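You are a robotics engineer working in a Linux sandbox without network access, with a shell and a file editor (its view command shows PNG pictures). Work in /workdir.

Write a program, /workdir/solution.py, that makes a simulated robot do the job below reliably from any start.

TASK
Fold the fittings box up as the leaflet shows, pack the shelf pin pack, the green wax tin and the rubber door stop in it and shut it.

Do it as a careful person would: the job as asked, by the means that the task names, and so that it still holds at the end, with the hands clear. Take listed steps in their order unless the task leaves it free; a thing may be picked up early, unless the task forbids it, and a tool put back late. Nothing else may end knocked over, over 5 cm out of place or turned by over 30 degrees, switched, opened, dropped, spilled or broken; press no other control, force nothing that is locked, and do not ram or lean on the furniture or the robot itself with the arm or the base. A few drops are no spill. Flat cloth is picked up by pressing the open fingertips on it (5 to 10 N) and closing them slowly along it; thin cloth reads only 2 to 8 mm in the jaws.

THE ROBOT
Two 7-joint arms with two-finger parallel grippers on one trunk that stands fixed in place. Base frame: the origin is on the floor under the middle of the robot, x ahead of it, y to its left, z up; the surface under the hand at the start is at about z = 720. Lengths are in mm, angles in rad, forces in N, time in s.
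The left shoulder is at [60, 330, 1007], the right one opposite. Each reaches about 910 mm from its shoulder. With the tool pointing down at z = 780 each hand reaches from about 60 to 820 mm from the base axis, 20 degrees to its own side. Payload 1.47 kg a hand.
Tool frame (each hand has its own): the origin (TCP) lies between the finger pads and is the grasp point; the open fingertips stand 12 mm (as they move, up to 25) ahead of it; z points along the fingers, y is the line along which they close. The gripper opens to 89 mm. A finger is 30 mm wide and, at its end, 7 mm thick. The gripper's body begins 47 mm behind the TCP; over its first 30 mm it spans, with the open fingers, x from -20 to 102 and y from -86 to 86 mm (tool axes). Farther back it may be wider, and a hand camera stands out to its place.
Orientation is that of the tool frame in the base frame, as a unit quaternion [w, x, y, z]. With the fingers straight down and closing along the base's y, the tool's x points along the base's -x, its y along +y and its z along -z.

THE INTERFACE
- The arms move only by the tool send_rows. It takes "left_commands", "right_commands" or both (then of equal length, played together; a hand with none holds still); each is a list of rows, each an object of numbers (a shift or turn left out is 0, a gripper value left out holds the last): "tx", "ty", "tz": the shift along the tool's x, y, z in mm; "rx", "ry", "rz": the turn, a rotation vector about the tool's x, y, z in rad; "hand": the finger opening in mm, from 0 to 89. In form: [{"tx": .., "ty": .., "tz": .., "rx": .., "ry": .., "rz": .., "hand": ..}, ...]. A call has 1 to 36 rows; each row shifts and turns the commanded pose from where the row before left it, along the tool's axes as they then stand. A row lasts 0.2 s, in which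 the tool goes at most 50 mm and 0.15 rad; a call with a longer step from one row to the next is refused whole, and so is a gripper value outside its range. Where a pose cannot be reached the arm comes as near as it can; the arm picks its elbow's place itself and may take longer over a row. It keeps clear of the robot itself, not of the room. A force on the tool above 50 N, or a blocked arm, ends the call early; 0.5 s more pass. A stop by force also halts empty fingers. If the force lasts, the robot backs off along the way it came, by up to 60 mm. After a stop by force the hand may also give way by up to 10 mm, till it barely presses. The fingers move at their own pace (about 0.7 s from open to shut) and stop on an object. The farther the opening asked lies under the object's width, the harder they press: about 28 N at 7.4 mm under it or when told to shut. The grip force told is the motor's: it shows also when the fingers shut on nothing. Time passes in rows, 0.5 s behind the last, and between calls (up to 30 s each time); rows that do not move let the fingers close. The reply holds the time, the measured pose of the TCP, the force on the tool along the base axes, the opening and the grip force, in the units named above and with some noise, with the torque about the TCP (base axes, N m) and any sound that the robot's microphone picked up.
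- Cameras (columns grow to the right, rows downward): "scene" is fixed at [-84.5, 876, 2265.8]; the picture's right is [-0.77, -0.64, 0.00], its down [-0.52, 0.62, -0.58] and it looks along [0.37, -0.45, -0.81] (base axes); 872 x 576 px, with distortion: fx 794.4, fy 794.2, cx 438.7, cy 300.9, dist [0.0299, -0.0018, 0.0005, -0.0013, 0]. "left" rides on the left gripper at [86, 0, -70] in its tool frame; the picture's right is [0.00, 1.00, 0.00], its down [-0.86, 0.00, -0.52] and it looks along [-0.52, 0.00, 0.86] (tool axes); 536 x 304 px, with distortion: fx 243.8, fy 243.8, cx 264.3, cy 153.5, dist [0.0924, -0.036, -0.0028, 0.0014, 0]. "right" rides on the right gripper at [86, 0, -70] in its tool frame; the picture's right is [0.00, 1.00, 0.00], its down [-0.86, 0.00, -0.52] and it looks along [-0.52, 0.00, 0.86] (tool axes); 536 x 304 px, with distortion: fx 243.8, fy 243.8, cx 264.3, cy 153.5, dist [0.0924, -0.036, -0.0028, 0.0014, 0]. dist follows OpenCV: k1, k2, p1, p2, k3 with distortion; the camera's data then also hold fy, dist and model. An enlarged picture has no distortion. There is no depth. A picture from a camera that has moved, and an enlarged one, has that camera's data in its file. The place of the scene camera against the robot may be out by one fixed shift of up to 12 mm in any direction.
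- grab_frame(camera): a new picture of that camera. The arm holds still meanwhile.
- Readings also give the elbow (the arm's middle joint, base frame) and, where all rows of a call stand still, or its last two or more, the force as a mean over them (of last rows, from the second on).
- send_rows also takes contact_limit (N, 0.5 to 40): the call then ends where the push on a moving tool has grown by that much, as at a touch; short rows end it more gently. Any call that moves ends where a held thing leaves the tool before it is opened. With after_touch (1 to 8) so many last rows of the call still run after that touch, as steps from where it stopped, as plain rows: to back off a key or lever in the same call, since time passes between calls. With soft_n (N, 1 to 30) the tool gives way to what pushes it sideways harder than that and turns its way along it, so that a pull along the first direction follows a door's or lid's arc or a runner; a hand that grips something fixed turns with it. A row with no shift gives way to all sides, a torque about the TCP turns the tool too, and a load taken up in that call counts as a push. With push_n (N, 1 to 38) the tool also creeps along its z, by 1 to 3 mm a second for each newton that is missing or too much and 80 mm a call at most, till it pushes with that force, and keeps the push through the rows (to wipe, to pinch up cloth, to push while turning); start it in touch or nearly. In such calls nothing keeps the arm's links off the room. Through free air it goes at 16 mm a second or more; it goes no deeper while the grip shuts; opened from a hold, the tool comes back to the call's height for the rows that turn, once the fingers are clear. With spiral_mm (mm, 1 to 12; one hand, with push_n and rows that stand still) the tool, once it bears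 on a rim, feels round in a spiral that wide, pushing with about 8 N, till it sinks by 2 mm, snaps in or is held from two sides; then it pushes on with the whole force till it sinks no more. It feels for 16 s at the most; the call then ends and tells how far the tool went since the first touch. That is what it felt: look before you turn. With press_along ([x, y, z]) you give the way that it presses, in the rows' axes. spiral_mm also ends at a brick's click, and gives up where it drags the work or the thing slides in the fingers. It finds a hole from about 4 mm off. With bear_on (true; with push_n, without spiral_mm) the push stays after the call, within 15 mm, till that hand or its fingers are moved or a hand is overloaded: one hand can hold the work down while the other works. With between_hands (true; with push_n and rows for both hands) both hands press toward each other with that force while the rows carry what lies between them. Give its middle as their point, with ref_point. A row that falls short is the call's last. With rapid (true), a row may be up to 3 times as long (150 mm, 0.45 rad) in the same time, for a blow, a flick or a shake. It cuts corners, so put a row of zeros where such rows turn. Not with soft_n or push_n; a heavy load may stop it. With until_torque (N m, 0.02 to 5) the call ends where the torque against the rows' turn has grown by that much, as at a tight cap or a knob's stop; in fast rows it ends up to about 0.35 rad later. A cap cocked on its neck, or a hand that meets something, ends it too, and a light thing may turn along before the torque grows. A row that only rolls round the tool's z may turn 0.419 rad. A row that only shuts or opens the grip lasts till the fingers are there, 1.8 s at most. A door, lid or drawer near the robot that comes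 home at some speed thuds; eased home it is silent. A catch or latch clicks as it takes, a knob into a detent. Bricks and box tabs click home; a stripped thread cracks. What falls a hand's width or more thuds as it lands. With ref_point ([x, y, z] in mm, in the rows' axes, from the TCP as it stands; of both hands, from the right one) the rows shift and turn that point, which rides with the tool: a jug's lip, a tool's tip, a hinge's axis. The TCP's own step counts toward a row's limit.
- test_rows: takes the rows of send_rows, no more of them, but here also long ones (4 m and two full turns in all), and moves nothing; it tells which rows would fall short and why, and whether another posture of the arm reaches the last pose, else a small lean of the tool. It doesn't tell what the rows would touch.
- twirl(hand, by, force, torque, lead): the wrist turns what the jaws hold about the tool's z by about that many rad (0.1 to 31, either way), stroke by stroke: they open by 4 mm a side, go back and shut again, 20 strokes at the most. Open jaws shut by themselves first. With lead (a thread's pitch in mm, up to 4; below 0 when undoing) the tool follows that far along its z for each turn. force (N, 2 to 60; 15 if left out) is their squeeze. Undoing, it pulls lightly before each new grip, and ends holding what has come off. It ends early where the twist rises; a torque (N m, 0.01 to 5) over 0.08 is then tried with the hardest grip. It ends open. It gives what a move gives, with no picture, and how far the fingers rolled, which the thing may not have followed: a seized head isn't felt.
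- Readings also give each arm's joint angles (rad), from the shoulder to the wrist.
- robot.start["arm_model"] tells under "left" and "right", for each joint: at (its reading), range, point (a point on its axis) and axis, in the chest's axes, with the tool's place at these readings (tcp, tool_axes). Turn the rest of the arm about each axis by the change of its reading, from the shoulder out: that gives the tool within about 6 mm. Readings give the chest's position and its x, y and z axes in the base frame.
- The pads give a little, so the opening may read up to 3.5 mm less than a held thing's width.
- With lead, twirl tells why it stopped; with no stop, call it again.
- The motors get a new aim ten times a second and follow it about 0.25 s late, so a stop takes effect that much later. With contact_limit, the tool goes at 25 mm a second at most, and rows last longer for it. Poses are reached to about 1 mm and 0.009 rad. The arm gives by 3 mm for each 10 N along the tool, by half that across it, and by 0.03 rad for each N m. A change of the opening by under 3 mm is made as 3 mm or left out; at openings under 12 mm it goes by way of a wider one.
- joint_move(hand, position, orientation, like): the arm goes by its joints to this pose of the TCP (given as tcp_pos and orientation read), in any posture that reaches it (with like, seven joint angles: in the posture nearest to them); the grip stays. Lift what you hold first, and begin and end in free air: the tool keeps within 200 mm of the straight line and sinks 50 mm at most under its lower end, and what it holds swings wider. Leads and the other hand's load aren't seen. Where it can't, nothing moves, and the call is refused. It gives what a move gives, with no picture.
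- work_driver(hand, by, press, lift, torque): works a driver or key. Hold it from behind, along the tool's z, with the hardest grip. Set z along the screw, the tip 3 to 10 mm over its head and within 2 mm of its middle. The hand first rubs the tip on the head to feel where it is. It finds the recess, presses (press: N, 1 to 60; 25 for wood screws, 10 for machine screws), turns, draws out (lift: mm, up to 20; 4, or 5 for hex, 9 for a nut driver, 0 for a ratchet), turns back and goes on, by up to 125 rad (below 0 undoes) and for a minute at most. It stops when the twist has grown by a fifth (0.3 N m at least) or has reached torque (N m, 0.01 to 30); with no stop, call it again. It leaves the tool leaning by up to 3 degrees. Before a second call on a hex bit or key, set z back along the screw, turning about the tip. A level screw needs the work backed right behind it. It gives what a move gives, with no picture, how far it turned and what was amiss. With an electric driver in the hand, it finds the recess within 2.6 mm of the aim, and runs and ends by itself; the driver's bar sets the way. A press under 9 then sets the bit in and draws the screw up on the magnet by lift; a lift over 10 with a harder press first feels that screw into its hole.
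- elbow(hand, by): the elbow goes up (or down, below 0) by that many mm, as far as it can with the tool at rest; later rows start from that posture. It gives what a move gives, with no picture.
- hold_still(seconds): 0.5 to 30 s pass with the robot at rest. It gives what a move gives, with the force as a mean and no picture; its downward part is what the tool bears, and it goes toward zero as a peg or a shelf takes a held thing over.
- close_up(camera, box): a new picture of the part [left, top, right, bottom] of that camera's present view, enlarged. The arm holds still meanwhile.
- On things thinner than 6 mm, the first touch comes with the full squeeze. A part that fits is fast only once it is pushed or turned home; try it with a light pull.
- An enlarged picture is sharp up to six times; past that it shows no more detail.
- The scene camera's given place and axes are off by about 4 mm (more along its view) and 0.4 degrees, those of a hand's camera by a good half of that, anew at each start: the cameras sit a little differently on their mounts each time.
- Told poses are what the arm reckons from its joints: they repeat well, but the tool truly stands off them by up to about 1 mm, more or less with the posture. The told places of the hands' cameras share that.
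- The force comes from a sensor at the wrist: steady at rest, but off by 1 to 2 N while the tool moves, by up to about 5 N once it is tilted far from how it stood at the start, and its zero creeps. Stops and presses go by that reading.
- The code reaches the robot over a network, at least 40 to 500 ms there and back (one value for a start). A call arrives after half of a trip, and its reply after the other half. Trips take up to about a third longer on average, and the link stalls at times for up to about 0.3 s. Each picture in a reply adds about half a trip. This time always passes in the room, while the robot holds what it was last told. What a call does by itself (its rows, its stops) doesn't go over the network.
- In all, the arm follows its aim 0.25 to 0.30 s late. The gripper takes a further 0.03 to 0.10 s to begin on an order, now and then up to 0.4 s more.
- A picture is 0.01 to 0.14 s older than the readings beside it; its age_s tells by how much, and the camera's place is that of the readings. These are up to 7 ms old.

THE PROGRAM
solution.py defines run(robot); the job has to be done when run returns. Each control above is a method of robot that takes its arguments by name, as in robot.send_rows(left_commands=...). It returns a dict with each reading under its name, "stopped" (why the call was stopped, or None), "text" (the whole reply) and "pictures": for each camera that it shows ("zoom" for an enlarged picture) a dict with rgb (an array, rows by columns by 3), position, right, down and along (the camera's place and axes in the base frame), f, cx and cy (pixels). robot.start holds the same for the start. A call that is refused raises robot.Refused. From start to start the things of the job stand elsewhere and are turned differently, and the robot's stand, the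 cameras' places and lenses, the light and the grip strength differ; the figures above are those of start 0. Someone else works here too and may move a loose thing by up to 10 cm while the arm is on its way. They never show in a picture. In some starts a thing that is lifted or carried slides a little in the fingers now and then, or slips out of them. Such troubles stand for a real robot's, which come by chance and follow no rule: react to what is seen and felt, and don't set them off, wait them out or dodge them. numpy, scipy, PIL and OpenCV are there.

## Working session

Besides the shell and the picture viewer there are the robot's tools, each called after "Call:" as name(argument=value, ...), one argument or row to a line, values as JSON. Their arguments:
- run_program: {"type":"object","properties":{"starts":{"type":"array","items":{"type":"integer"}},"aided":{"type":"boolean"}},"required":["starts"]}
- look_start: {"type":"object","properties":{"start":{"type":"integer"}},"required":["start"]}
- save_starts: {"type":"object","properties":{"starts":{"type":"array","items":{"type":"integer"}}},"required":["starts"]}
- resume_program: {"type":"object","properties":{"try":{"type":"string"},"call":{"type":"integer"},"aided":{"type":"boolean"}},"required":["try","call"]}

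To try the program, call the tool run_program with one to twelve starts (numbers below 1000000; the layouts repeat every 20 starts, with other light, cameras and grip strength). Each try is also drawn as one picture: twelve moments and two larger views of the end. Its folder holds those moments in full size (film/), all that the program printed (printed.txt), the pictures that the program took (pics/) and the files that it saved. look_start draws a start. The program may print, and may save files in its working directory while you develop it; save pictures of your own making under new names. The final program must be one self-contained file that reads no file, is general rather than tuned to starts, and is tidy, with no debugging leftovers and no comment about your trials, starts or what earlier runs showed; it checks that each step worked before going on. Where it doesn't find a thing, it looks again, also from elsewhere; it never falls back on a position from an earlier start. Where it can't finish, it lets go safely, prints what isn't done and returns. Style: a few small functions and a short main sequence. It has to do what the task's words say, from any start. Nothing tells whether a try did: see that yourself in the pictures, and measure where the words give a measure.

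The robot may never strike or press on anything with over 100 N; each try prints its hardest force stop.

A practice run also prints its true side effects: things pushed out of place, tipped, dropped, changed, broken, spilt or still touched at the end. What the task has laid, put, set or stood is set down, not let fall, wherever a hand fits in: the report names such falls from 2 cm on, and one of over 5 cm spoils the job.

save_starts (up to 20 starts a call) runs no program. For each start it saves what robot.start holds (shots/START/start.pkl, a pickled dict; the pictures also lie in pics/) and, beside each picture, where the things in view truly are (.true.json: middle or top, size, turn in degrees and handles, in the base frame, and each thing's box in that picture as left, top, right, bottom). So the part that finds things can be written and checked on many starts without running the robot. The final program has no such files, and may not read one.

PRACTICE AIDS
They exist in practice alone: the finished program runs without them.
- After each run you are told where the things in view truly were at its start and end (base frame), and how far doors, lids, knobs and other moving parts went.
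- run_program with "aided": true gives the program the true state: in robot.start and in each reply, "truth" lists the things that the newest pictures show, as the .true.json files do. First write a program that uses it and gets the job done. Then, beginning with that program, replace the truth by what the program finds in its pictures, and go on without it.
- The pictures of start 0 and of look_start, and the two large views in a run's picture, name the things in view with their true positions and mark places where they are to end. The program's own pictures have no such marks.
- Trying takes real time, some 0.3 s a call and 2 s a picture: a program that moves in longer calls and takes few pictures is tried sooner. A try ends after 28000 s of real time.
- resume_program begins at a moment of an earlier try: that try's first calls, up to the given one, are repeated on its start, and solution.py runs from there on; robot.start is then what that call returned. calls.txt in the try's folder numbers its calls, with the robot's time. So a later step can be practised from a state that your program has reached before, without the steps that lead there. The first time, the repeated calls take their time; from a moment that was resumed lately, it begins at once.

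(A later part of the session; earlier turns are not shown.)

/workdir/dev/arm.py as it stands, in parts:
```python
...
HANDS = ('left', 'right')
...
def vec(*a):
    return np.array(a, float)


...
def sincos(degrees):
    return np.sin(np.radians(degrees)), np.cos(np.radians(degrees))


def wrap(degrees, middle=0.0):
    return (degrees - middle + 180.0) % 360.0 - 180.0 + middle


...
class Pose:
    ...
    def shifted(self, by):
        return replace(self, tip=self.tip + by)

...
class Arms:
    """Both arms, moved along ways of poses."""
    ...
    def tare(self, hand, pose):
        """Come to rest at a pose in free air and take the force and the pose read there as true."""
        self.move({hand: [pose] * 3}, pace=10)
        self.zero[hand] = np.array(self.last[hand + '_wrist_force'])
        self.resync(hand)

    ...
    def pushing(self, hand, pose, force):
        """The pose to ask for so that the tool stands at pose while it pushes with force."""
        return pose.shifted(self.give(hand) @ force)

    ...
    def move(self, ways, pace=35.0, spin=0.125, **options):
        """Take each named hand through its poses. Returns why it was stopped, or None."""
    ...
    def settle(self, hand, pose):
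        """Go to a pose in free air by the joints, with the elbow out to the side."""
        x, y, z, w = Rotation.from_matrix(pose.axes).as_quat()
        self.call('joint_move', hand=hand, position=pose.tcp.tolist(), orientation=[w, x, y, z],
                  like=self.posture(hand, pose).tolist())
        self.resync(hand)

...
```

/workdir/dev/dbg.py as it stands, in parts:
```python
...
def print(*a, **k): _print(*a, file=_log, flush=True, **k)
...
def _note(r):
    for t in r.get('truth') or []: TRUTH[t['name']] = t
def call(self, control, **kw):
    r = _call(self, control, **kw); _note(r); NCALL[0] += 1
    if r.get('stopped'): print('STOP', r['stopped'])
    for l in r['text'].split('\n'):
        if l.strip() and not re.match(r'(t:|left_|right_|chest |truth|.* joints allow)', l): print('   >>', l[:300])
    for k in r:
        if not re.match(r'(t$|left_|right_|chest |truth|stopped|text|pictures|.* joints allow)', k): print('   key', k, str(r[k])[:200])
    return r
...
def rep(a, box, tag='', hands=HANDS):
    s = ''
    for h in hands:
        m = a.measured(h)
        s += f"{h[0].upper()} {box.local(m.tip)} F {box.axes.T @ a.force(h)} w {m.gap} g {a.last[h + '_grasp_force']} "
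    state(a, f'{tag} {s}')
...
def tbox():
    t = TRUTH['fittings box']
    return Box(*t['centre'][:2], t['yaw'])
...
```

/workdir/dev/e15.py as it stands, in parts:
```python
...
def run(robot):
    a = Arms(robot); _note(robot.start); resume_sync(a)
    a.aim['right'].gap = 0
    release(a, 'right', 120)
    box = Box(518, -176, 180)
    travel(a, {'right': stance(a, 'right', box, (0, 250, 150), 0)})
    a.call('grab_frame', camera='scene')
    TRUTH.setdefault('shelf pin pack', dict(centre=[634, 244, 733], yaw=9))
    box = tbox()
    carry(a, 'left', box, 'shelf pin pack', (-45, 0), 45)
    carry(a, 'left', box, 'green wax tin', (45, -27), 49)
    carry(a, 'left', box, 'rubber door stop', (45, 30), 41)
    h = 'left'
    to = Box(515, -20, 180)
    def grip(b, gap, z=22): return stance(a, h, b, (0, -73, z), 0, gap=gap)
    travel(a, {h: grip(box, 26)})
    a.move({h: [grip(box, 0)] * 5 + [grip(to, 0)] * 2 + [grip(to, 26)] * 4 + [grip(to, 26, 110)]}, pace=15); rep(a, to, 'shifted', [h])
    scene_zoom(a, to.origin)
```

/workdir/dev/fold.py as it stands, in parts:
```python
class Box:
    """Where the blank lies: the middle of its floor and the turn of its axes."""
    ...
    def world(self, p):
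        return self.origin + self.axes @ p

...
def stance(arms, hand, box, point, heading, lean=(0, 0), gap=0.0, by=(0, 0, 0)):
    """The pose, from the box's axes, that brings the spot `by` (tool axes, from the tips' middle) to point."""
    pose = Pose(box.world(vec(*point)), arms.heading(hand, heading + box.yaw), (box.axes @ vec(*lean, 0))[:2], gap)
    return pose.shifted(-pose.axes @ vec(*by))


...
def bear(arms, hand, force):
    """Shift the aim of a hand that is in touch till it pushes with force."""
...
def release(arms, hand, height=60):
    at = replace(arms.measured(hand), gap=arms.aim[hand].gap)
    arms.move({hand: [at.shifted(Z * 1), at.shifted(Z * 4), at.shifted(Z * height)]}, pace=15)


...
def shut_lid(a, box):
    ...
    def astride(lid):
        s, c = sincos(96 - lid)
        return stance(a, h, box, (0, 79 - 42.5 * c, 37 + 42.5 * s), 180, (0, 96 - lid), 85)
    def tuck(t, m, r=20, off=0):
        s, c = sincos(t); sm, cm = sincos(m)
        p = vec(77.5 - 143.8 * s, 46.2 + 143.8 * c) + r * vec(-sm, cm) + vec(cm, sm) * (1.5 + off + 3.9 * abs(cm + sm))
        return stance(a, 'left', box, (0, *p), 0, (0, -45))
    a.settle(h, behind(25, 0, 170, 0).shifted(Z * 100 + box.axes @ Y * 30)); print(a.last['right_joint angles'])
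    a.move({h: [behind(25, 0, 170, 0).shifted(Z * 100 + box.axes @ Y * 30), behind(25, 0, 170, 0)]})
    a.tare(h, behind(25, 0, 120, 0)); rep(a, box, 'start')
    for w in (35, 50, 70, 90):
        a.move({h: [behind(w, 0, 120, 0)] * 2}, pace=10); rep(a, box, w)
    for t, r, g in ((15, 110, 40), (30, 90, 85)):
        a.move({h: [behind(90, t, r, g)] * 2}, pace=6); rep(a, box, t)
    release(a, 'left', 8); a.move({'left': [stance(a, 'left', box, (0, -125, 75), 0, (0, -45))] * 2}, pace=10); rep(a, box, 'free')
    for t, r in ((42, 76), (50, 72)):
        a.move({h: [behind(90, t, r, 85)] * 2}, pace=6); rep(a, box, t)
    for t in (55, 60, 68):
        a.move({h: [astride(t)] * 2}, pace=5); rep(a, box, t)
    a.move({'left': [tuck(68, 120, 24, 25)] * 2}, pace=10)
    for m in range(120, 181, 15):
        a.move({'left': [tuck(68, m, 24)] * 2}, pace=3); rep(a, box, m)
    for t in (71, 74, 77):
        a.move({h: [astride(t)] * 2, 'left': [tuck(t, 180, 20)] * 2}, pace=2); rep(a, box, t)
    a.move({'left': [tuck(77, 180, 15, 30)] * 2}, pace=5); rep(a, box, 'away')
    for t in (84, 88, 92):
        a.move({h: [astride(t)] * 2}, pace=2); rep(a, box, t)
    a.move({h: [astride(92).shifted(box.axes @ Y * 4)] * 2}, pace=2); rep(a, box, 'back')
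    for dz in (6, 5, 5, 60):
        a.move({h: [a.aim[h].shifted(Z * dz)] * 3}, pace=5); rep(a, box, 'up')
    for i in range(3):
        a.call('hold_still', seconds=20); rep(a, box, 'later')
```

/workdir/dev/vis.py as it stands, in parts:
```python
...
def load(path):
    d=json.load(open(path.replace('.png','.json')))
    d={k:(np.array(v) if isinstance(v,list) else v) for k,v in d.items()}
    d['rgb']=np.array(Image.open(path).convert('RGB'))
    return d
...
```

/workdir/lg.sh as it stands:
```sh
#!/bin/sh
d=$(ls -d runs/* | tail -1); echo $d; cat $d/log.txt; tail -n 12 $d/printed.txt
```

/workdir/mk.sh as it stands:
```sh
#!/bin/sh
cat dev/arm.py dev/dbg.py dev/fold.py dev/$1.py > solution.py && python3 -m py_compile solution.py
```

Call:
resume_program(
  try="053_start1",
  call=246,
  aided=true,
)

```text
start 1: the program ran to its end; ended at 707 s after 41 calls; force stops 0; side effects: fb box flap is still touched; picture: runs/054_start1/film.png
truly, at the start (base frame, mm): fittings box middle [538.0, -135.0, 722.0], turned -157.0 degrees; shelf pin pack middle [634.0, 244.0, 733.0], turned 9.0 degrees; fittings box inside top [539.0, -136.0, 723.0], turned -157.0 degrees; green wax tin middle [458.0, 93.0, 732.0], turned -17.0 degrees; rubber door stop middle [559.0, 119.0, 735.0], turned -4.0 degrees; fittings box right side middle [424.0, -184.0, 722.0], turned to -0.0 degrees (shut 90.0, open 0.0); fittings box inner wall middle [478.0, 3.0, 722.0], turned to 0.0 degrees (shut 90.0, open 0.0); watch cushion middle [433.0, 370.0, 737.0], turned -90.0 degrees; fittings box right front ear middle [384.0, -91.0, 722.0], turned to -0.0 degrees (shut 90.0, open 0.0); fittings box right back ear middle [464.0, -275.0, 722.0], turned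 to 0.0 degrees (shut 90.0, open 0.0); watch cushion middle [513.0, 370.0, 737.0], turned -90.0 degrees; fittings box wall top middle [488.0, -20.0, 722.0], turned to 0.0 degrees (shut 90.0, open 0.0); fittings box front wall middle [498.0, -44.0, 722.0], turned to -0.0 degrees (shut 90.0, open 0.0); fittings box back wall middle [577.0, -226.0, 722.0], turned to -0.1 degrees (shut 90.0, open 0.0); watch cushion middle [593.0, 370.0, 737.0], turned -90.0 degrees; fittings box left front ear middle [611.0, 8.0, 722.0], turned to -0.0 degrees (shut 90.0, open 0.0)
truly, at the end (base frame, mm): fittings box middle [515.0, -16.0, 721.0], turned -180.0 degrees; shelf pin pack middle [561.0, -15.0, 736.0], turned 0.0 degrees; fittings box inside top [515.0, -18.0, 723.0], turned -180.0 degrees; rubber door stop middle [470.0, -47.0, 738.0], turned 86.0 degrees; fittings box lid flap middle [515.0, 58.0, 795.0], turned to 44.5 degrees (shut 90.0, open 0.0); fittings box wall top middle [515.0, 58.0, 767.0], turned to 88.7 degrees (shut 90.0, open 0.0); fittings box front wall middle [515.0, 61.0, 744.0], turned to 89.3 degrees (shut 90.0, open 0.0); fittings box inner wall middle [515.0, 54.0, 745.0], turned to 90.4 degrees (shut 90.0, open 0.0); fittings box lid middle [515.0, -27.0, 785.0], turned to 79.2 degrees (shut 90.0, open 0.0); fittings box right front ear middle [442.0, 57.0, 744.0], turned to 89.6 degrees (shut 90.0, open 0.0); fittings box back wall middle [516.0, -94.0, 744.0], turned to 85.6 degrees (shut 90.0, open 0.0); fittings box left lid wing middle [613.0, -19.0, 769.0], turned to 87.6 degrees (shut 90.0, open 0.0); fittings box left back ear middle [592.0, -89.0, 744.0], turned to 89.3 degrees (shut 90.0, open 0.0); fittings box right lid wing middle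 [419.0, -20.0, 769.0], turned to 90.5 degrees (shut 90.0, open 0.0); fittings box right back ear middle [439.0, -90.0, 744.0], turned to 89.2 degrees (shut 90.0, open 0.0); fittings box left side middle [617.0, -16.0, 744.0], turned to 89.6 degrees (shut 90.0, open 0.0)
truly, parts that move: fittings box right side turns from 90 (shut) to 0 (open) degrees: -0 at the start, -0 to 89.6 on the way, 89.6 at the end; fittings box inner wall turns from 90 (shut) to 0 (open) degrees: 0 at the start, 0 to 90.6 on the way, 90.4 at the end; fittings box right front ear turns from 90 (shut) to 0 (open) degrees: -0 at the start, -0 to 89.6 on the way, 89.6 at the end; fittings box right back ear turns from 90 (shut) to 0 (open) degrees: 0 at the start, 0 to 90.2 on the way, 89.2 at the end; fittings box wall top turns from 90 (shut) to 0 (open) degrees: 0 at the start, 0 to 88.7 on the way, 88.7 at the end; fittings box front wall turns from 90 (shut) to 0 (open) degrees: -0 at the start, -0 to 90.5 on the way, 89.3 at the end; fittings box back wall turns from 90 (shut) to 0 (open) degrees: -0.1 at the start, -0.1 to 90.6 on the way, 85.6 at the end; fittings box left front ear turns from 90 (shut) to 0 (open) degrees: -0 at the start, -0 to 90 on the way, 89.6 at the end
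```

```bash
cd /workdir && ./lg.sh | cut -c1-250
```

```text
runs/054_start1
[-1.602, 0.927, 1.468, 2.093, -0.162, 1.059, -0.042]
start L [-39.3 -69.3  48.6] F [ 0.3 -0.9 27.7] w 0.0 g 21.1 R [  0.4 234.8  55.3] F [0. 0. 0.] w 0.0 g 22.6  [3] t 586.0 box [517.0, -20.0, 721.0] -180.0 0 | back_wall=33.8 front_wall=90.5 inner_wall=90.5 Lback_ear=89.9 Lfront_ear=90.0 Llid_wing=87.5
35 L [-39.3 -69.3  48.6] F [ 0.2 -0.8 27.6] w 0.0 g 21.1 R [ -0.2 220.8  83.3] F [-0.1 -0.   0. ] w 0.0 g 22.6  [4] t 587.7 box [517.0, -20.0, 721.0] -180.0 0 | back_wall=36.6
50 L [-39.3 -69.3  48.6] F [ 0.2 -0.7 27.6] w 0.0 g 20.5 R [ -0.7 192.5 118.9] F [ 0.1  0.1 -0.2] w 0.0 g 22.8  [5] t 589.6 box [517.0, -20.0, 721.0] -180.0 0 | back_wall=49.4 lid=1.2
70 L [-39.4 -69.3  48.6] F [ 0.4 -0.8 27.6] w 0.0 g 21.0 R [ -0.4 140.4 153.8] F [-0.2  0.4 -0.4] w 0.0 g 22.5  [6] t 591.9 box [517.0, -20.0, 721.0] -180.0 0 | back_wall=67.7 lid=4.0
90 L [-39.4 -69.3  48.6] F [ 0.4 -0.9 27.9] w 0.0 g 20.9 R [ -0.3  82.1 166.4] F [ 0.1  0.6 -0.3] w 0.0 g 23.1  [7] t 594.0 box [517.0, -20.0, 721.0] -180.0 0 | back_wall=85.1 lid=6.4
15 L [-39.4 -69.3  48.6] F [ 0.6 -0.8 27.7] w 0.0 g 20.8 R [ -0.4  67.1 139.6] F [-0.7  1.3  0.9] w 39.9 g 0.2  [8] t 596.1 box [517.0, -20.0, 721.0] -180.0 0 | back_wall=90.6 lid=13.8
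30 L [-39.4 -69.3  48.6] F [ 0.3 -0.9 27.6] w 0.0 g 20.8 R [-0.2 64.5 95.3] F [0.6 1.  1.3] w 85.8 g 0.4  [9] t 598.8 box [517.0, -20.0, 721.0] -180.0 0 | lid=29.1 Rback_ear=90.1
free L [   0.6 -126.3   74.2] F [-0.2 -0.2 -0.1] w 0.0 g 20.8 R [-0.8 64.5 94.8] F [-0.1  1.1  0.9] w 85.0 g 0.3  [11] t 602.8 box [517.0, -20.0, 721.0] -180.0 0 | front_wall=89.3
42 L [   0.4 -126.2   74.2] F [-0.2 -0.3 -0.1] w 0.0 g 20.3 R [-0.  57.2 73.5] F [0.8 1.  1.6] w 85.8 g 0.5  [12] t 604.5 box [517.0, -20.0, 721.0] -180.0 0 | lid=41.0
50 L [   0.4 -126.2   74.2] F [-0.2 -0.4 -0.1] w 0.0 g 21.8 R [-1.  52.9 63.5] F [-0.   0.2  2. ] w 85.8 g 1.7  [13] t 605.8 box [517.0, -20.0, 721.0] -180.0 0 | lid=48.8
55 L [   0.4 -126.2   74.2] F [-0.1 -0.3 -0.1] w 0.0 g 21.0 R [-0.5 47.7 65. ] F [0.7 0.6 1.4] w 85.8 g 1.1  [14] t 607.1 box [516.0, -13.0, 721.0] -179.0 0 | lid=49.8
60 L [   0.3 -126.2   74.2] F [-0.2 -0.5  0. ] w 0.0 g 21.4 R [-1.2 45.9 61.3] F [-0.6  1.1  1.6] w 85.8 g 0.8  [15] t 608.2 box [516.0, -12.0, 721.0] -179.0 0 | lid=55.3
68 L [   0.3 -126.4   74.2] F [-0.2 -0.5 -0.1] w 0.0 g 21.2 R [-0.4 41.8 56.6] F [-0.5 -0.2  1.8] w 85.8 g 1.0  [16] t 609.5 box [515.0, -10.0, 721.0] -179.0 0 | lid=64.9
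120 L [ -0.6 -79.9  89.1] F [-0.5 -1.5  1.1] w 0.0 g 22.1 R [-0.4 41.4 55.6] F [-0.8 -0.6  0. ] w 85.0 g 0.0  [18] t 614.3 box [515.0, -10.0, 721.0] -179.0 0 | back_wall=89.2 lid=67.7 lid_flap=68.2
135 L [  0.4 -75.7  82.6] F [ 0.8 -1.7  0.9] w 0.0 g 21.3 R [-0.4 41.4 55.7] F [-0.9 -0.4  0.1] w 85.0 g 0.0  [19] t 615.8 box [515.0, -13.0, 721.0] -180.0 0 | back_wall=84.8 Lback_ear=89.2 lid=74.5 Rback_ear=89.2
150 L [ -0.1 -72.1  79.2] F [-1.  -1.8  1. ] w 0.0 g 21.1 R [-0.5 41.5 55.7] F [-0.9 -0.4  0.1] w 85.0 g 0.1  [20] t 617.0 box [515.0, -17.0, 721.0] -180.0 0 | lid=75.5
165 L [  0.5 -68.5  76. ] F [ 0.1 -3.3  1.3] w 0.0 g 20.8 R [-0.5 42.1 55.7] F [-0.7  0.9 -0.3] w 85.8 g 0.9  [21] t 618.3 box [514.0, -20.0, 721.0] -180.0 0 | lid_flap=77.0
180 L [ -0.  -64.6  74.3] F [ 0.5 -4.6  1.7] w 0.0 g 21.2 R [-0.7 42.8 55.7] F [-0.9  2.2 -0.8] w 85.8 g 1.1  [22] t 619.6 box [515.0, -20.0, 721.0] 180.0 0 | lid_flap=87.3
71 L [ -0.2 -66.6  71.2] F [-0.3 -3.2  1.2] w 0.0 g 21.7 R [-1.1 41.3 54.8] F [-1.4  2.  -0.9] w 85.0 g 1.0  [23] t 621.7 box [515.0, -20.0, 721.0] -180.0 0 | back_wall=85.6 lid=76.9 lid_flap=86.0
74 L [  0.3 -68.4  65.2] F [ 0.1 -2.9  2.9] w 0.0 g 21.4 R [-1.2 40.5 53.2] F [-1.3  2.3  0.4] w 85.0 g 1.3  [24] t 623.4 box [515.0, -20.0, 721.0] 180.0 0 | lid=79.4 lid_flap=83.8
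77 L [ -0.5 -70.8  58.8] F [-0.9 -3.8  3.8] w 0.0 g 20.7 R [-1.6 39.7 54.3] F [1.6 4.9 6.9] w 86.4 g 7.5  [25] t 625.1 box [515.0, -20.0, 721.0] 180.0 0 | 
STOP stopped in row 4 (right hand): the held thing left the tool; the commanded pose is now the measured one
   >> stopped in row 4 (right hand): the held thing left the tool; the commanded pose is now the measured one
away L [  0.4 -97.8  64.2] F [ 0.  -0.3 -0.2] w 0.0 g 21.2 R [ 0.3 38.5 51.5] F [-0.8 -0.3  1. ] w 85.8 g 0.1  [29] t 630.5 box [515.0, -16.0, 721.0] -180.0 0 | back_wall=90.5 Lback_ear=90.1 lid=76.8 lid_flap=60.9 Rback_ear=90.2
84 L [  0.2 -97.8  64.3] F [ 0.1 -0.3 -0.1] w 0.0 g 21.2 R [ 0.7 36.8 47.5] F [-0.4 -0.3  3.1] w 86.1 g 0.9  [30] t 632.0 box [515.0, -16.0, 721.0] -180.0 0 | lid=83.5 lid_flap=51.6
88 L [  0.2 -97.9  64.3] F [ 0.1 -0.4 -0.1] w 0.0 g 20.8 R [ 0.2 34.6 46.8] F [ 0.3 -1.7  6.2] w 86.8 g 3.3  [31] t 633.3 box [515.0, -16.0, 721.0] -180.0 0 | lid=85.3 lid_flap=39.9
92 L [  0.3 -97.9  64.3] F [ 0.  -0.3  0. ] w 0.0 g 21.6 R [ 0.3 32.  46.7] F [ 0.7 -4.   8.5] w 87.8 g 5.5  [32] t 634.6 box [515.0, -16.0, 721.0] -180.0 0 | back_wall=88.9 lid=87.8 lid_flap=28.9
back L [  0.3 -97.8  64.3] F [ 0.  -0.3  0. ] w 0.0 g 21.3 R [-0.1 35.6 46.2] F [ 0.2 -3.8  9.2] w 86.8 g 5.3  [33] t 636.6 box [515.0, -16.0, 721.0] -180.0 0 | back_wall=87.0 Lback_ear=89.3 lid=90.5 lid_flap=18.0 Rback_ear=89.3
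up L [  0.2 -97.8  64.3] F [ 0.  -0.4 -0.1] w 0.0 g 21.4 R [ 0.2 38.9 48.5] F [-1.  -1.4  4.9] w 85.8 g 2.2  [34] t 638.1 box [515.0, -16.0, 721.0] -180.0 0 | back_wall=87.6 lid=89.6 lid_flap=21.2
up L [  0.2 -97.8  64.2] F [ 0.  -0.4  0. ] w 0.0 g 20.8 R [ 0.2 40.5 51.1] F [-2.3 -1.4  1.5] w 84.7 g 0.8  [35] t 639.6 box [515.0, -16.0, 721.0] -180.0 0 | back_wall=88.4 lid=87.7 lid_flap=34.1
up L [  0.2 -97.8  64.2] F [-0.1 -0.3 -0.1] w 0.0 g 20.5 R [ 0.8 39.8 55.7] F [-1.4 -0.6  0.6] w 84.3 g 0.1  [36] t 641.1 box [515.0, -16.0, 721.0] -180.0 0 | lid=84.9 lid_flap=37.6
up L [  0.2 -97.8  64.3] F [ 0.  -0.4  0.3] w 0.0 g 20.8 R [  0.4  40.1 114.9] F [-1.6 -1.  -0.2] w 84.3 g 0.1  [37] t 644.8 box [515.0, -16.0, 721.0] -180.0 0 | back_wall=85.6 lid=79.3 lid_flap=44.3
later L [  0.2 -97.8  64.3] F [ 0.1 -0.5  0.3] w 0.0 g 21.0 R [  0.5  40.1 114.8] F [-1.6 -1.  -0.2] w 84.3 g 0.1  [38] t 665.5 box [515.0, -16.0, 721.0] -180.0 0 | 
later L [  0.2 -97.8  64.3] F [ 0.1 -0.5  0.2] w 0.0 g 20.8 R [  0.5  40.1 114.8] F [-1.6 -1.  -0.1] w 84.3 g 0.0  [39] t 686.1 box [515.0, -16.0, 721.0] -180.0 0 | 
later L [  0.2 -97.8  64.3] F [ 0.  -0.6  0.3] w 0.0 g 21.1 R [  0.5  40.1 114.8] F [-1.5 -1.1 -0.1] w 84.3 g 0.1  [40] t 706.8 box [515.0, -16.0, 721.0] -180.0 0 | 
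   >> 2.75 times; it has an f, cx and cy of its own
   key 2.75 times; it has an f, cx and cy of its own 
```

```bash
cd /workdir && python3 - <<'E'
s=open('dev/fold.py').read()
s=s.replace('''        s, c = sincos(96 - lid)
        return stance(a, h, box, (0, 79 - 42.5 * c, 37 + 42.5 * s), 180, (0, 96 - lid), 85)
''','''        s, c = sincos(lid)
        front, rear = vec(76.5 - 76 * s + 1.5 * c, 46.2 + 76 * c + 1.5 * s), vec(78.5, 37)
        span = rear - front
        return stance(a, h, box, (0, *(front + rear) / 2), 180, (0, np.degrees(np.arctan2(-span[1], span[0]))), np.hypot(*span))
''')
s=s.replace("((15, 110, 40), (30, 90, 85))","((15, 100, 40), (30, 76, 85))").replace("((42, 76), (50, 72))","((38, 76), (46, 76))")
s=s.replace('''    a.move({'left': [tuck(68, 120, 24, 25)] * 2}, pace=10)
    for m in range(120, 181, 15):
        a.move({'left': [tuck(68, m, 24)] * 2}, pace=3); rep(a, box, m)
    for t in (71, 74, 77):
        a.move({h: [astride(t)] * 2, 'left': [tuck(t, 180, 20)] * 2}, pace=2); rep(a, box, t)
''','''    a.move({'left': [tuck(68, 122, 28, 25)] * 2}, pace=10)
    for m, r in ((122, 28), (137, 27), (152, 25), (167, 23), (182, 21)):
        a.move({'left': [tuck(68, m, r)] * 2}, pace=3); rep(a, box, m)
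    for t, r in ((71, 20), (74, 19), (78, 17)):
        a.move({h: [astride(t)] * 2, 'left': [tuck(t, 182, r)] * 2}, pace=2); rep(a, box, t)
''')
open('dev/fold.py','w').write(s)
E
./mk.sh e22
```

```text
(no output)
```

Call:
resume_program(
  try="053_start1",
  call=246,
  aided=true,
)

```text
start 1: the program ran to its end; ended at 707 s after 43 calls; force stops 0; side effects: none; picture: runs/055_start1/film.png
truly, at the start (base frame, mm): fittings box middle [538.0, -135.0, 722.0], turned -157.0 degrees; shelf pin pack middle [634.0, 244.0, 733.0], turned 9.0 degrees; fittings box inside top [539.0, -136.0, 723.0], turned -157.0 degrees; green wax tin middle [458.0, 93.0, 732.0], turned -17.0 degrees; rubber door stop middle [559.0, 119.0, 735.0], turned -4.0 degrees; fittings box right side middle [424.0, -184.0, 722.0], turned to -0.0 degrees (shut 90.0, open 0.0); fittings box inner wall middle [478.0, 3.0, 722.0], turned to 0.0 degrees (shut 90.0, open 0.0); watch cushion middle [433.0, 370.0, 737.0], turned -90.0 degrees; fittings box right front ear middle [384.0, -91.0, 722.0], turned to -0.0 degrees (shut 90.0, open 0.0); fittings box right back ear middle [464.0, -275.0, 722.0], turned to 0.0 degrees (shut 90.0, open 0.0); watch cushion middle [513.0, 370.0, 737.0], turned -90.0 degrees; fittings box wall top middle [488.0, -20.0, 722.0], turned to 0.0 degrees (shut 90.0, open 0.0); fittings box front wall middle [498.0, -44.0, 722.0], turned to -0.0 degrees (shut 90.0, open 0.0); fittings box back wall middle [577.0, -226.0, 722.0], turned to -0.1 degrees (shut 90.0, open 0.0); watch cushion middle [593.0, 370.0, 737.0], turned -90.0 degrees; fittings box left front ear middle [611.0, 8.0, 722.0], turned to -0.0 degrees (shut 90.0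, open 0.0)
truly, at the end (base frame, mm): fittings box middle [514.0, -17.0, 721.0], turned -180.0 degrees; shelf pin pack middle [560.0, -17.0, 736.0], turned 1.0 degrees; fittings box inside top [514.0, -19.0, 723.0], turned -180.0 degrees; green wax tin middle [470.0, 10.0, 735.0], turned 74.0 degrees; rubber door stop middle [468.0, -49.0, 738.0], turned 86.0 degrees; fittings box wall top middle [514.0, 56.0, 767.0], turned to 88.6 degrees (shut 90.0, open 0.0); fittings box front wall middle [514.0, 59.0, 744.0], turned to 89.3 degrees (shut 90.0, open 0.0); fittings box inner wall middle [514.0, 52.0, 745.0], turned to 90.5 degrees (shut 90.0, open 0.0); fittings box lid flap middle [514.0, 48.0, 742.0], turned to 84.5 degrees (shut 90.0, open 0.0); fittings box lid middle [514.0, -25.0, 763.0], turned to 95.0 degrees (shut 90.0, open 0.0); fittings box left front ear middle [587.0, 56.0, 744.0], turned to 89.6 degrees (shut 90.0, open 0.0); fittings box right front ear middle [441.0, 56.0, 744.0], turned to 89.6 degrees (shut 90.0, open 0.0); fittings box back wall middle [514.0, -95.0, 744.0], turned to 87.3 degrees (shut 90.0, open 0.0); fittings box left back ear middle [591.0, -91.0, 744.0], turned to 89.4 degrees (shut 90.0, open 0.0); fittings box right back ear middle [438.0, -91.0, 744.0], turned to 89.4 degrees (shut 90.0, open 0.0); fittings box left lid wing middle [612.0, -22.0, 746.0], turned to 87.6 degrees (shut 90.0, open 0.0)
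truly, parts that move: fittings box right side turns from 90 (shut) to 0 (open) degrees: -0 at the start, -0 to 89.6 on the way, 89.6 at the end; fittings box inner wall turns from 90 (shut) to 0 (open) degrees: 0 at the start, 0 to 90.5 on the way, 90.5 at the end; fittings box right front ear turns from 90 (shut) to 0 (open) degrees: -0 at the start, -0 to 89.6 on the way, 89.6 at the end; fittings box right back ear turns from 90 (shut) to 0 (open) degrees: 0 at the start, 0 to 90.1 on the way, 89.4 at the end; fittings box wall top turns from 90 (shut) to 0 (open) degrees: 0 at the start, 0 to 88.6 on the way, 88.6 at the end; fittings box front wall turns from 90 (shut) to 0 (open) degrees: -0 at the start, -0 to 90.5 on the way, 89.3 at the end; fittings box back wall turns from 90 (shut) to 0 (open) degrees: -0.1 at the start, -0.1 to 90.6 on the way, 87.3 at the end; fittings box left front ear turns from 90 (shut) to 0 (open) degrees: -0 at the start, -0 to 89.6 on the way, 89.6 at the end
```

```bash
cd /workdir && ./lg.sh | cut -c1-250
```

```text
runs/055_start1
[-1.597, 0.925, 1.466, 2.086, -0.162, 1.065, -0.04]
start L [-39.3 -69.3  48.6] F [ 0.2 -0.8 27.7] w 0.0 g 21.1 R [  1.3 233.6  55.2] F [0. 0. 0.] w 0.0 g 22.6  [3] t 584.6 box [517.0, -20.0, 721.0] -180.0 0 | back_wall=33.8 front_wall=90.5 inner_wall=90.5 Lback_ear=89.9 Llid_wing=87.5 Lside=89.6 lid=
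35 L [-39.3 -69.3  48.6] F [ 0.2 -0.9 27.7] w 0.0 g 21.1 R [ -0.  220.5  82.5] F [ 0.2  0.2 -0.2] w 0.0 g 22.6  [4] t 586.3 box [517.0, -20.0, 721.0] -180.0 0 | back_wall=36.6
50 L [-39.3 -69.3  48.6] F [ 0.3 -0.9 27.5] w 0.0 g 20.5 R [ -0.5 192.6 119.4] F [ 0.1  0.2 -0.2] w 0.0 g 22.7  [5] t 588.2 box [517.0, -20.0, 721.0] -180.0 0 | back_wall=49.4 lid=1.2
70 L [-39.3 -69.3  48.6] F [ 0.3 -0.8 27.8] w 0.0 g 21.0 R [ -0.6 140.5 153.7] F [-0.1  0.8 -0.2] w 0.0 g 23.1  [6] t 590.5 box [517.0, -20.0, 721.0] -180.0 0 | back_wall=67.7 lid=3.9
90 L [-39.4 -69.3  48.6] F [ 0.4 -1.  27.7] w 0.0 g 21.2 R [ -0.6  82.5 166.2] F [ 0.3  0.7 -0.1] w 0.0 g 22.6  [7] t 592.6 box [517.0, -20.0, 721.0] -180.0 0 | back_wall=84.9 lid=6.4
15 L [-39.4 -69.3  48.6] F [ 0.4 -1.  27.8] w 0.0 g 21.3 R [ -0.7  68.4 130.4] F [0.2 1.1 1.3] w 39.5 g 0.3  [8] t 594.9 box [517.0, -20.0, 721.0] -180.0 0 | back_wall=90.6 lid=14.2 Rback_ear=90.1
30 L [-39.4 -69.3  48.6] F [ 0.3 -0.9 27.6] w 0.0 g 21.3 R [-1.  71.3 84.1] F [0.5 1.9 1. ] w 84.7 g 0.2  [9] t 597.6 box [517.0, -20.0, 721.0] -180.0 0 | lid=28.4
free L [   0.5 -126.8   74.5] F [-0.1 -0.4 -0.2] w 0.0 g 20.8 R [-1.3 71.  84. ] F [0.3 1.5 1.3] w 84.7 g 0.2  [11] t 601.6 box [517.0, -19.0, 721.0] -180.0 0 | front_wall=89.3 lid=27.6
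38 L [   0.2 -126.9   74.5] F [-0.1 -0.6 -0.1] w 0.0 g 20.3 R [-1.  61.1 78. ] F [0.1 1.1 2.3] w 85.0 g 1.4  [12] t 602.9 box [516.0, -17.0, 721.0] -180.0 0 | lid=34.8
46 L [   0.3 -126.9   74.5] F [ 0.  -0.4 -0.2] w 0.0 g 21.1 R [-0.9 53.  71. ] F [-0.   0.7  2.4] w 85.0 g 1.0  [13] t 604.2 box [516.0, -17.0, 721.0] -180.0 0 | lid=42.8
55 L [   0.2 -126.8   74.5] F [-0.2 -0.4 -0.2] w 0.0 g 21.0 R [-1.1 47.1 64.7] F [-0.4  0.9  1.6] w 82.2 g 1.1  [14] t 605.5 box [517.0, -17.0, 721.0] -180.0 0 | lid=52.1
60 L [   0.3 -126.5   74.5] F [ 0.  -0.5 -0.1] w 0.0 g 20.5 R [-1.  44.6 61.1] F [0.3 1.4 1.2] w 82.2 g 0.5  [15] t 606.6 box [515.0, -12.0, 721.0] -179.0 0 | lid=56.1
68 L [   0.2 -126.6   74.5] F [-0.1 -0.5  0. ] w 0.0 g 21.4 R [-1.1 41.6 57.2] F [-0.3 -0.   2.2] w 82.2 g 1.2  [16] t 607.9 box [515.0, -9.0, 721.0] -179.0 0 | lid=63.8
122 L [  0.1 -83.   86.9] F [-1.  -1.8  0.9] w 0.0 g 21.4 R [-1.2 41.9 56.2] F [-0.3 -0.   0.3] w 81.9 g 0.1  [18] t 612.5 box [515.0, -10.0, 721.0] -179.0 0 | back_wall=89.4 lid=66.1 lid_flap=73.1
137 L [  0.5 -76.8  80. ] F [ 0.8 -1.5  1.1] w 0.0 g 20.9 R [-1.3 41.9 56.2] F [-0.5 -0.4  0.1] w 81.9 g 0.2  [19] t 614.0 box [514.0, -13.0, 721.0] -179.0 0 | back_wall=84.5 Lback_ear=89.2 lid=73.2 lid_flap=75.0 Rback_ear=89.2
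152 L [ -0.6 -72.8  78.5] F [-0.8 -3.   0.4] w 0.0 g 20.4 R [-1.5 42.2 56.6] F [-0.6  0.7  0.7] w 81.9 g 0.2  [20] t 615.3 box [515.0, -15.0, 721.0] -180.0 0 | lid_flap=80.6
167 L [ -0.3 -68.2  77.5] F [-0.2 -3.8  0.2] w 0.0 g 21.3 R [-1.4 42.  57.1] F [-0.3  1.2  1.9] w 82.2 g 1.1  [21] t 616.6 box [515.0, -16.0, 721.0] -179.0 0 | lid_flap=89.2
182 L [ -0.1 -63.7  76.1] F [-0.3 -4.2 -0.7] w 0.0 g 21.1 R [-1.3 43.1 57.3] F [0.1 3.1 2.5] w 81.5 g 2.2  [22] t 618.4 box [515.0, -18.0, 721.0] -179.0 0 | lid_flap=96.7
STOP stopped in row 5 (right hand): the held thing left the tool; the commanded pose is now the measured one
   >> stopped in row 5 (right hand): the held thing left the tool; the commanded pose is now the measured one
71 L [ -1.  -64.6  72.3] F [-0.6 -4.9 -1. ] w 0.0 g 20.8 R [-1.6 43.5 55.8] F [-1.2  3.   2.5] w 81.5 g 2.5  [25] t 622.3 box [515.0, -20.0, 721.0] -180.0 0 | lid=75.6 lid_flap=93.0
74 L [ -0.5 -66.2  66.8] F [-0.2 -4.3  0.3] w 0.0 g 20.6 R [-1.4 42.2 54. ] F [-1.4  3.2  2.4] w 81.5 g 1.6  [26] t 624.0 box [515.0, -19.0, 721.0] -180.0 0 | back_wall=86.0 lid=77.6
78 L [ -0.3 -68.   59.2] F [-0.1 -3.1  1. ] w 0.0 g 21.0 R [-1.1 42.  51.1] F [-1.3  3.   1.8] w 79.4 g 2.4  [27] t 625.9 box [515.0, -19.0, 721.0] -180.0 0 | lid=82.0 lid_flap=91.1
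STOP stopped in row 4 (right hand): the held thing left the tool; the commanded pose is now the measured one
   >> stopped in row 4 (right hand): the held thing left the tool; the commanded pose is now the measured one
away L [ -0.3 -98.3  63.4] F [ 0.2 -0.4  0. ] w 0.0 g 21.4 R [-0.3 40.1 50.7] F [-1.8  0.3  2.8] w 79.1 g 1.2  [31] t 630.4 box [514.0, -17.0, 721.0] -180.0 0 | 
84 L [ -0.3 -98.3  63.4] F [ 0.1 -0.4 -0.1] w 0.0 g 21.8 R [ 0.2 39.4 46.1] F [-0.8 -0.6  0.3] w 78.8 g 0.2  [32] t 631.7 box [514.0, -17.0, 721.0] -180.0 0 | back_wall=86.7 lid=88.4 lid_flap=89.7
88 L [ -0.3 -98.2  63.5] F [ 0.  -0.3  0. ] w 0.0 g 21.2 R [-0.5 39.7 44.6] F [-0.6 -0.3  2.3] w 79.1 g 0.4  [33] t 633.0 box [514.0, -17.0, 721.0] -180.0 0 | lid=91.0 lid_flap=88.1
92 L [ -0.1 -98.   63.5] F [ 0.2 -0.3  0.1] w 0.0 g 21.0 R [-0.6 40.1 41.5] F [-0.7 -0.6  1.6] w 78.8 g 0.6  [34] t 634.3 box [514.0, -17.0, 721.0] -180.0 0 | back_wall=87.3 lid=95.0 lid_flap=84.6
back L [ -0.1 -98.   63.5] F [-0.1 -0.4  0. ] w 0.0 g 21.2 R [-0.1 43.  41.5] F [-1.2 -2.4  1.9] w 79.1 g 1.8  [35] t 635.8 box [514.0, -17.0, 721.0] -180.0 0 | 
up L [ -0.1 -98.   63.5] F [ 0.  -0.5  0. ] w 0.0 g 21.1 R [ 0.  43.5 47.2] F [-1.3 -0.8  0. ] w 78.8 g 0.0  [36] t 637.4 box [514.0, -17.0, 721.0] -180.0 0 | 
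up L [ -0.2 -98.   63.5] F [ 0.1 -0.3  0. ] w 0.0 g 21.4 R [ 0.  43.6 52. ] F [-1.4 -0.8  0. ] w 78.8 g 0.0  [37] t 638.9 box [514.0, -17.0, 721.0] -180.0 0 | 
up L [ -0.2 -98.   63.5] F [ 0.1 -0.4  0. ] w 0.0 g 21.2 R [ 1.1 43.1 56.5] F [-1.4 -0.8  0.1] w 78.8 g 0.1  [38] t 641.2 box [514.0, -17.0, 721.0] -180.0 0 | 
up L [ -0.2 -98.   63.5] F [ 0.1 -0.5 -0.1] w 0.0 g 21.5 R [  0.7  42.4 117.1] F [-1.4 -0.9 -0.1] w 78.8 g 0.2  [39] t 644.9 box [514.0, -17.0, 721.0] -180.0 0 | 
later L [ -0.2 -98.   63.5] F [ 0.  -0.5  0. ] w 0.0 g 20.5 R [  0.7  42.4 117. ] F [-1.4 -0.9 -0.1] w 78.8 g 0.0  [40] t 665.6 box [514.0, -17.0, 721.0] -180.0 0 | 
later L [ -0.2 -98.   63.5] F [ 0.2 -0.5  0.1] w 0.0 g 21.1 R [  0.7  42.5 117. ] F [-1.4 -0.8  0. ] w 78.8 g 0.1  [41] t 686.2 box [514.0, -17.0, 721.0] -180.0 0 | 
later L [ -0.2 -98.   63.5] F [ 0.2 -0.5  0.1] w 0.0 g 21.5 R [  0.7  42.4 117. ] F [-1.4 -1.  -0.1] w 78.8 g 0.0  [42] t 706.9 box [514.0, -17.0, 721.0] -180.0 0 | 
   >> 2.75 times; it has an f, cx and cy of its own
   key 2.75 times; it has an f, cx and cy of its own 
```

```bash
cd /workdir && sed -i 's/|.\* joints allow)/|.* joints allow|.* times; it has)/g' dev/dbg.py && cat > dev/e23.py <<'E'
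def drag(a, box, to):
    spots = {'left': ((0, -146), -25), 'right': ((0, 100), 25)}
    def finger(h, b, z): 
        p = stance(a, h, Box(*b.world(vec(*spots[h][0], 0))[:2], 180), (0, 0, z), 0 if h == 'left' else 180, (0, spots[h][1]))
        return p
    for h in HANDS:
        a.move({h: [replace(a.aim[h], gap=0)]})
        a.settle(h, finger(h, box, 130))
    a.move({h: [finger(h, box, 15)] * 3 for h in HANDS})
    for h in HANDS: a.tare(h, finger(h, box, 12))
    a.move({h: [a.pushing(h, finger(h, box, 5), -10 * Z)] * 3 for h in HANDS}, pace=4); rep(a, box, 'touch')
    for h in HANDS: bear(a, h, -12 * Z)
    rep(a, box, 'borne')
    z = {h: a.aim[h].tip - finger(h, box, 0).tip for h in HANDS}
    n = 6
    for i in range(1, n + 1):
        b = Box(*(box.origin + (to.origin - box.origin) * i / n)[:2], box.yaw + wrap(to.yaw - box.yaw) * i / n)
        a.move({h: [finger(h, b, 0).shifted(z[h])] * 2 for h in HANDS}, pace=8); rep(a, b, i)
    for h in HANDS: release(a, h)
    rep(a, to, 'off')
def run(robot):
    a = Arms(robot); _note(robot.start)
    drag(a, tbox(), Box(540, -170, 180))
    a.call('grab_frame', camera='scene')
E
sed -i 's/self.model = MODEL or robot.start\[.arm_model.\]/self.model = robot.start.get("arm_model") or MODEL/' dev/arm.py; ./mk.sh e23; python3 - <<'E'
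import json
for n in range(20):
    T={}
    for c in ('scene','left','right'):
        d=json.load(open(f'shots/{n}/pics/000_{c}.true.json'))
        for t in (d if isinstance(d,list) else d.get('things',d)): T.setdefault(t['name'],t)
    print(n, *[(k[:6],[int(v) for v in T[k]['centre'][:3]],int(T[k]['yaw'])%360) if k in T else None for k in ('fittings box','shelf pin pack','green wax tin','rubber door stop')])
E
```

```text
0 ('fittin', [583, -12, 722], 209) ('shelf ', [444, 225, 733], 140) ('green ', [554, 244, 732], 333) ('rubber', [631, 231, 735], 260)
1 ('fittin', [538, -135, 722], 203) ('shelf ', [634, 244, 733], 9) ('green ', [458, 93, 732], 343) ('rubber', [559, 119, 735], 356)
2 ('fittin', [546, -156, 722], 222) ('shelf ', [526, 167, 733], 266) ('green ', [596, 117, 732], 168) ('rubber', [706, 105, 735], 51)
3 ('fittin', [575, -118, 721], 167) ('shelf ', [508, 137, 733], 55) ('green ', [618, 196, 732], 175) ('rubber', [671, 111, 735], 129)
4 ('fittin', [555, -185, 722], 179) ('shelf ', [597, 177, 733], 134) ('green ', [422, 172, 732], 300) ('rubber', [457, 62, 735], 137)
5 ('fittin', [606, -271, 722], 213) ('shelf ', [453, 151, 733], 316) ('green ', [508, -48, 732], 109) ('rubber', [540, 103, 735], 329)
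6 ('fittin', [570, -200, 722], 138) ('shelf ', [466, 224, 733], 266) ('green ', [495, 107, 732], 203) ('rubber', [605, 175, 735], 129)
7 ('fittin', [529, -193, 721], 206) ('shelf ', [536, 47, 733], 252) ('green ', [590, 141, 732], 277) ('rubber', [423, -34, 735], 11)
8 ('fittin', [563, -130, 722], 188) ('shelf ', [653, 256, 733], 158) ('green ', [443, 236, 732], 208) ('rubber', [737, 77, 735], 216)
9 ('fittin', [549, -128, 722], 218) ('shelf ', [640, 123, 733], 145) ('green ', [544, 151, 732], 338) ('rubber', [432, 158, 735], 213)
10 ('fittin', [585, -53, 722], 194) ('shelf ', [443, 193, 733], 151) ('green ', [627, 265, 732], 248) ('rubber', [700, 134, 735], 247)
11 ('fittin', [555, -116, 722], 204) ('shelf ', [438, 127, 733], 346) ('green ', [625, 112, 732], 50) ('rubber', [528, 71, 737], 77)
12 ('fittin', [550, -233, 721], 177) ('shelf ', [697, 147, 733], 344) ('green ', [442, 46, 732], 243) ('rubber', [620, 56, 735], 173)
13 ('fittin', [526, -115, 722], 211) ('shelf ', [468, 147, 733], 344) ('green ', [601, 111, 732], 359) ('rubber', [663, 174, 735], 178)
14 ('fittin', [567, -125, 721], 167) ('shelf ', [667, 194, 733], 146) ('green ', [421, 196, 732], 324) ('rubber', [545, 135, 735], 40)
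15 ('fittin', [592, -46, 722], 193) ('shelf ', [488, 175, 733], 3) ('green ', [695, 179, 732], 252) ('rubber', [739, 300, 735], 87)
16 ('fittin', [592, -165, 721], 193) ('shelf ', [422, 158, 733], 59) ('green ', [619, 153, 732], 218) ('rubber', [621, 244, 735], 327)
17 ('fittin', [563, -133, 721], 193) ('shelf ', [563, 199, 733], 195) ('green ', [697, 119, 732], 305) ('rubber', [479, 114, 735], 163)
18 ('fittin', [608, -254, 722], 224) ('shelf ', [568, 54, 733], 164) ('green ', [425, 180, 732], 332) ('rubber', [728, 185, 735], 208)
19 ('fittin', [608, -225, 721], 199) ('shelf ', [480, 125, 733], 52) ('green ', [459, 9, 732], 209) ('rubber', [673, 178, 735], 243)
```

Call:
run_program(
  starts=[1],
  aided=true,
)

```text
start 1: the program ran to its end; ended at 30 s after 19 calls; force stops 0; side effects: none; picture: runs/056_start1/film.png
truly, at the start (base frame, mm): fittings box middle [538.0, -135.0, 722.0], turned -157.0 degrees; shelf pin pack middle [634.0, 244.0, 733.0], turned 9.0 degrees; fittings box inside top [539.0, -136.0, 723.0], turned -157.0 degrees; green wax tin middle [458.0, 93.0, 732.0], turned -17.0 degrees; rubber door stop middle [559.0, 119.0, 735.0], turned -4.0 degrees; fittings box right side middle [424.0, -184.0, 722.0], turned to -0.0 degrees (shut 90.0, open 0.0); fittings box inner wall middle [478.0, 3.0, 722.0], turned to 0.0 degrees (shut 90.0, open 0.0); watch cushion middle [433.0, 370.0, 737.0], turned -90.0 degrees; fittings box right front ear middle [384.0, -91.0, 722.0], turned to -0.0 degrees (shut 90.0, open 0.0); fittings box right back ear middle [464.0, -275.0, 722.0], turned to 0.0 degrees (shut 90.0, open 0.0); watch cushion middle [513.0, 370.0, 737.0], turned -90.0 degrees; fittings box wall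 top middle [488.0, -20.0, 722.0], turned to 0.0 degrees (shut 90.0, open 0.0); fittings box front wall middle [498.0, -44.0, 722.0], turned to -0.0 degrees (shut 90.0, open 0.0); fittings box back wall middle [577.0, -226.0, 722.0], turned to -0.1 degrees (shut 90.0, open 0.0); watch cushion middle [593.0, 370.0, 737.0], turned -90.0 degrees; fittings box left front ear middle [611.0, 8.0, 722.0], turned to -0.0 degrees (shut 90.0, open 0.0)
truly, at the end (base frame, mm): fittings box middle [541.0, -166.0, 722.0], turned -171.0 degrees; shelf pin pack middle [634.0, 244.0, 733.0], turned 9.0 degrees; fittings box inside top [542.0, -167.0, 723.0], turned -171.0 degrees; green wax tin middle [458.0, 93.0, 732.0], turned -17.0 degrees; rubber door stop middle [559.0, 119.0, 735.0], turned -4.0 degrees; fittings box inner wall middle [518.0, -17.0, 721.0], turned to 0.0 degrees (shut 90.0, open 0.0); fittings box back wall middle [556.0, -264.0, 722.0], turned to -0.0 degrees (shut 90.0, open 0.0); fittings box wall top middle [522.0, -42.0, 722.0], turned to -0.0 degrees (shut 90.0, open 0.0); fittings box front wall middle [526.0, -67.0, 722.0], turned to -0.0 degrees (shut 90.0, open 0.0); fittings box lid middle [571.0, -357.0, 722.0], turned to 0.0 degrees (shut 90.0, open 0.0); fittings box right back ear middle [434.0, -282.0, 722.0], turned to 0.0 degrees (shut 90.0, open 0.0); fittings box left front ear middle [648.0, -46.0, 722.0], turned to 0.0 degrees (shut 90.0, open 0.0); fittings box right lid wing middle [458.0, -377.0, 722.0], turned to 0.0 degrees (shut 90.0, open 0.0); fittings box left back ear middle [679.0, -244.0, 722.0], turned to 0.0 degrees (shut 90.0, open 0.0); fittings box right front ear middle [403.0, -84.0, 722.0], turned to 0.0 degrees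 (shut 90.0, open 0.0); fittings box left lid wing middle [684.0, -342.0, 722.0], turned to 0.0 degrees (shut 90.0, open 0.0)
truly, parts that move: fittings box right side turns from 90 (shut) to 0 (open) degrees: -0 at the start, -0 to -0 on the way, 0 at the end; fittings box inner wall turns from 90 (shut) to 0 (open) degrees: 0 at the start, 0 to 0.1 on the way, 0 at the end; fittings box right front ear turns from 90 (shut) to 0 (open) degrees: -0 at the start, -0 to -0 on the way, 0 at the end; fittings box right back ear turns from 90 (shut) to 0 (open) degrees: 0 at the start, 0 to 0 on the way, 0 at the end; fittings box wall top turns from 90 (shut) to 0 (open) degrees: 0 at the start, -0.1 to 0 on the way, -0 at the end; fittings box front wall turns from 90 (shut) to 0 (open) degrees: -0 at the start, -0 to -0 on the way, -0 at the end; fittings box back wall turns from 90 (shut) to 0 (open) degrees: -0.1 at the start, -0.1 to -0 on the way, -0 at the end; fittings box left front ear turns from 90 (shut) to 0 (open) degrees: -0 at the start, -0 to -0 on the way, 0 at the end
```

```bash
cd /workdir && ./lg.sh | cut -c1-250
```

```text
runs/056_start1
touch L [   0.7 -146.4    4.2] F [-0.3 -1.6  7.3] w 0.0 g 23.2 R [ 0.9 99.9  5. ] F [-0.3  0.6  7.9] w 0.0 g 22.5  [8] t 15.4 box [538.0, -135.0, 722.0] -157.0 0 | 
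borne L [   0.6 -146.4    3.9] F [-0.1 -0.1 10.1] w 0.0 g 23.3 R [ 0.9 99.9  4.6] F [ 1.6  0.4 12.3] w 0.0 g 22.8  [10] t 18.0 box [538.0, -135.0, 722.0] -157.0 0 | 
1 L [   4.4 -147.5    3.5] F [ 4.9 -3.7 12.5] w 0.0 g 22.6 R [-1.8 98.7  4.3] F [-4.7 -1.2  9.5] w 0.0 g 22.3  [11] t 19.3 box [538.0, -139.0, 721.0] -158.0 0 | 
2 L [   4.7 -146.4    3.8] F [ 5.1 -2.1 11.1] w 0.0 g 22.2 R [-1.7 99.3  4.6] F [-4.9 -1.2  9.5] w 0.0 g 22.3  [12] t 20.6 box [539.0, -145.0, 721.0] -161.0 0 | 
3 L [   4.6 -146.6    3.7] F [ 5.5 -3.9 12.9] w 0.0 g 22.2 R [-1.7 99.   4.5] F [-4.9 -1.5  9.8] w 0.0 g 22.5  [13] t 21.9 box [540.0, -150.0, 721.0] -163.0 0 | 
4 L [   4.9 -146.2    3.5] F [ 6.1 -2.  11.5] w 0.0 g 22.3 R [-2.  99.4  4.5] F [-4.8 -1.5  9.6] w 0.0 g 22.6  [14] t 23.2 box [541.0, -155.0, 721.0] -166.0 0 | 
5 L [   4.2 -146.2    3.6] F [ 5.2 -2.  11.3] w 0.0 g 22.6 R [-1.7 99.3  4.3] F [-4.5 -2.   9.9] w 0.0 g 22.6  [15] t 24.5 box [542.0, -160.0, 722.0] -169.0 0 | 
6 L [   4.9 -146.     3.6] F [ 5.5 -1.7 11.7] w 0.0 g 22.4 R [-1.9 99.2  4.4] F [-5.  -2.1  9.4] w 0.0 g 22.6  [16] t 25.8 box [543.0, -165.0, 722.0] -171.0 0 | 
off L [   5.7 -145.8   64.6] F [-0.1 -0.2 -0.1] w 0.0 g 22.4 R [-0.5 99.1 65. ] F [ 0.1 -0.6  0.2] w 0.0 g 22.3  [18] t 29.6 box [541.0, -166.0, 722.0] -171.0 0 | 
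   >> taken
   key taken 
```

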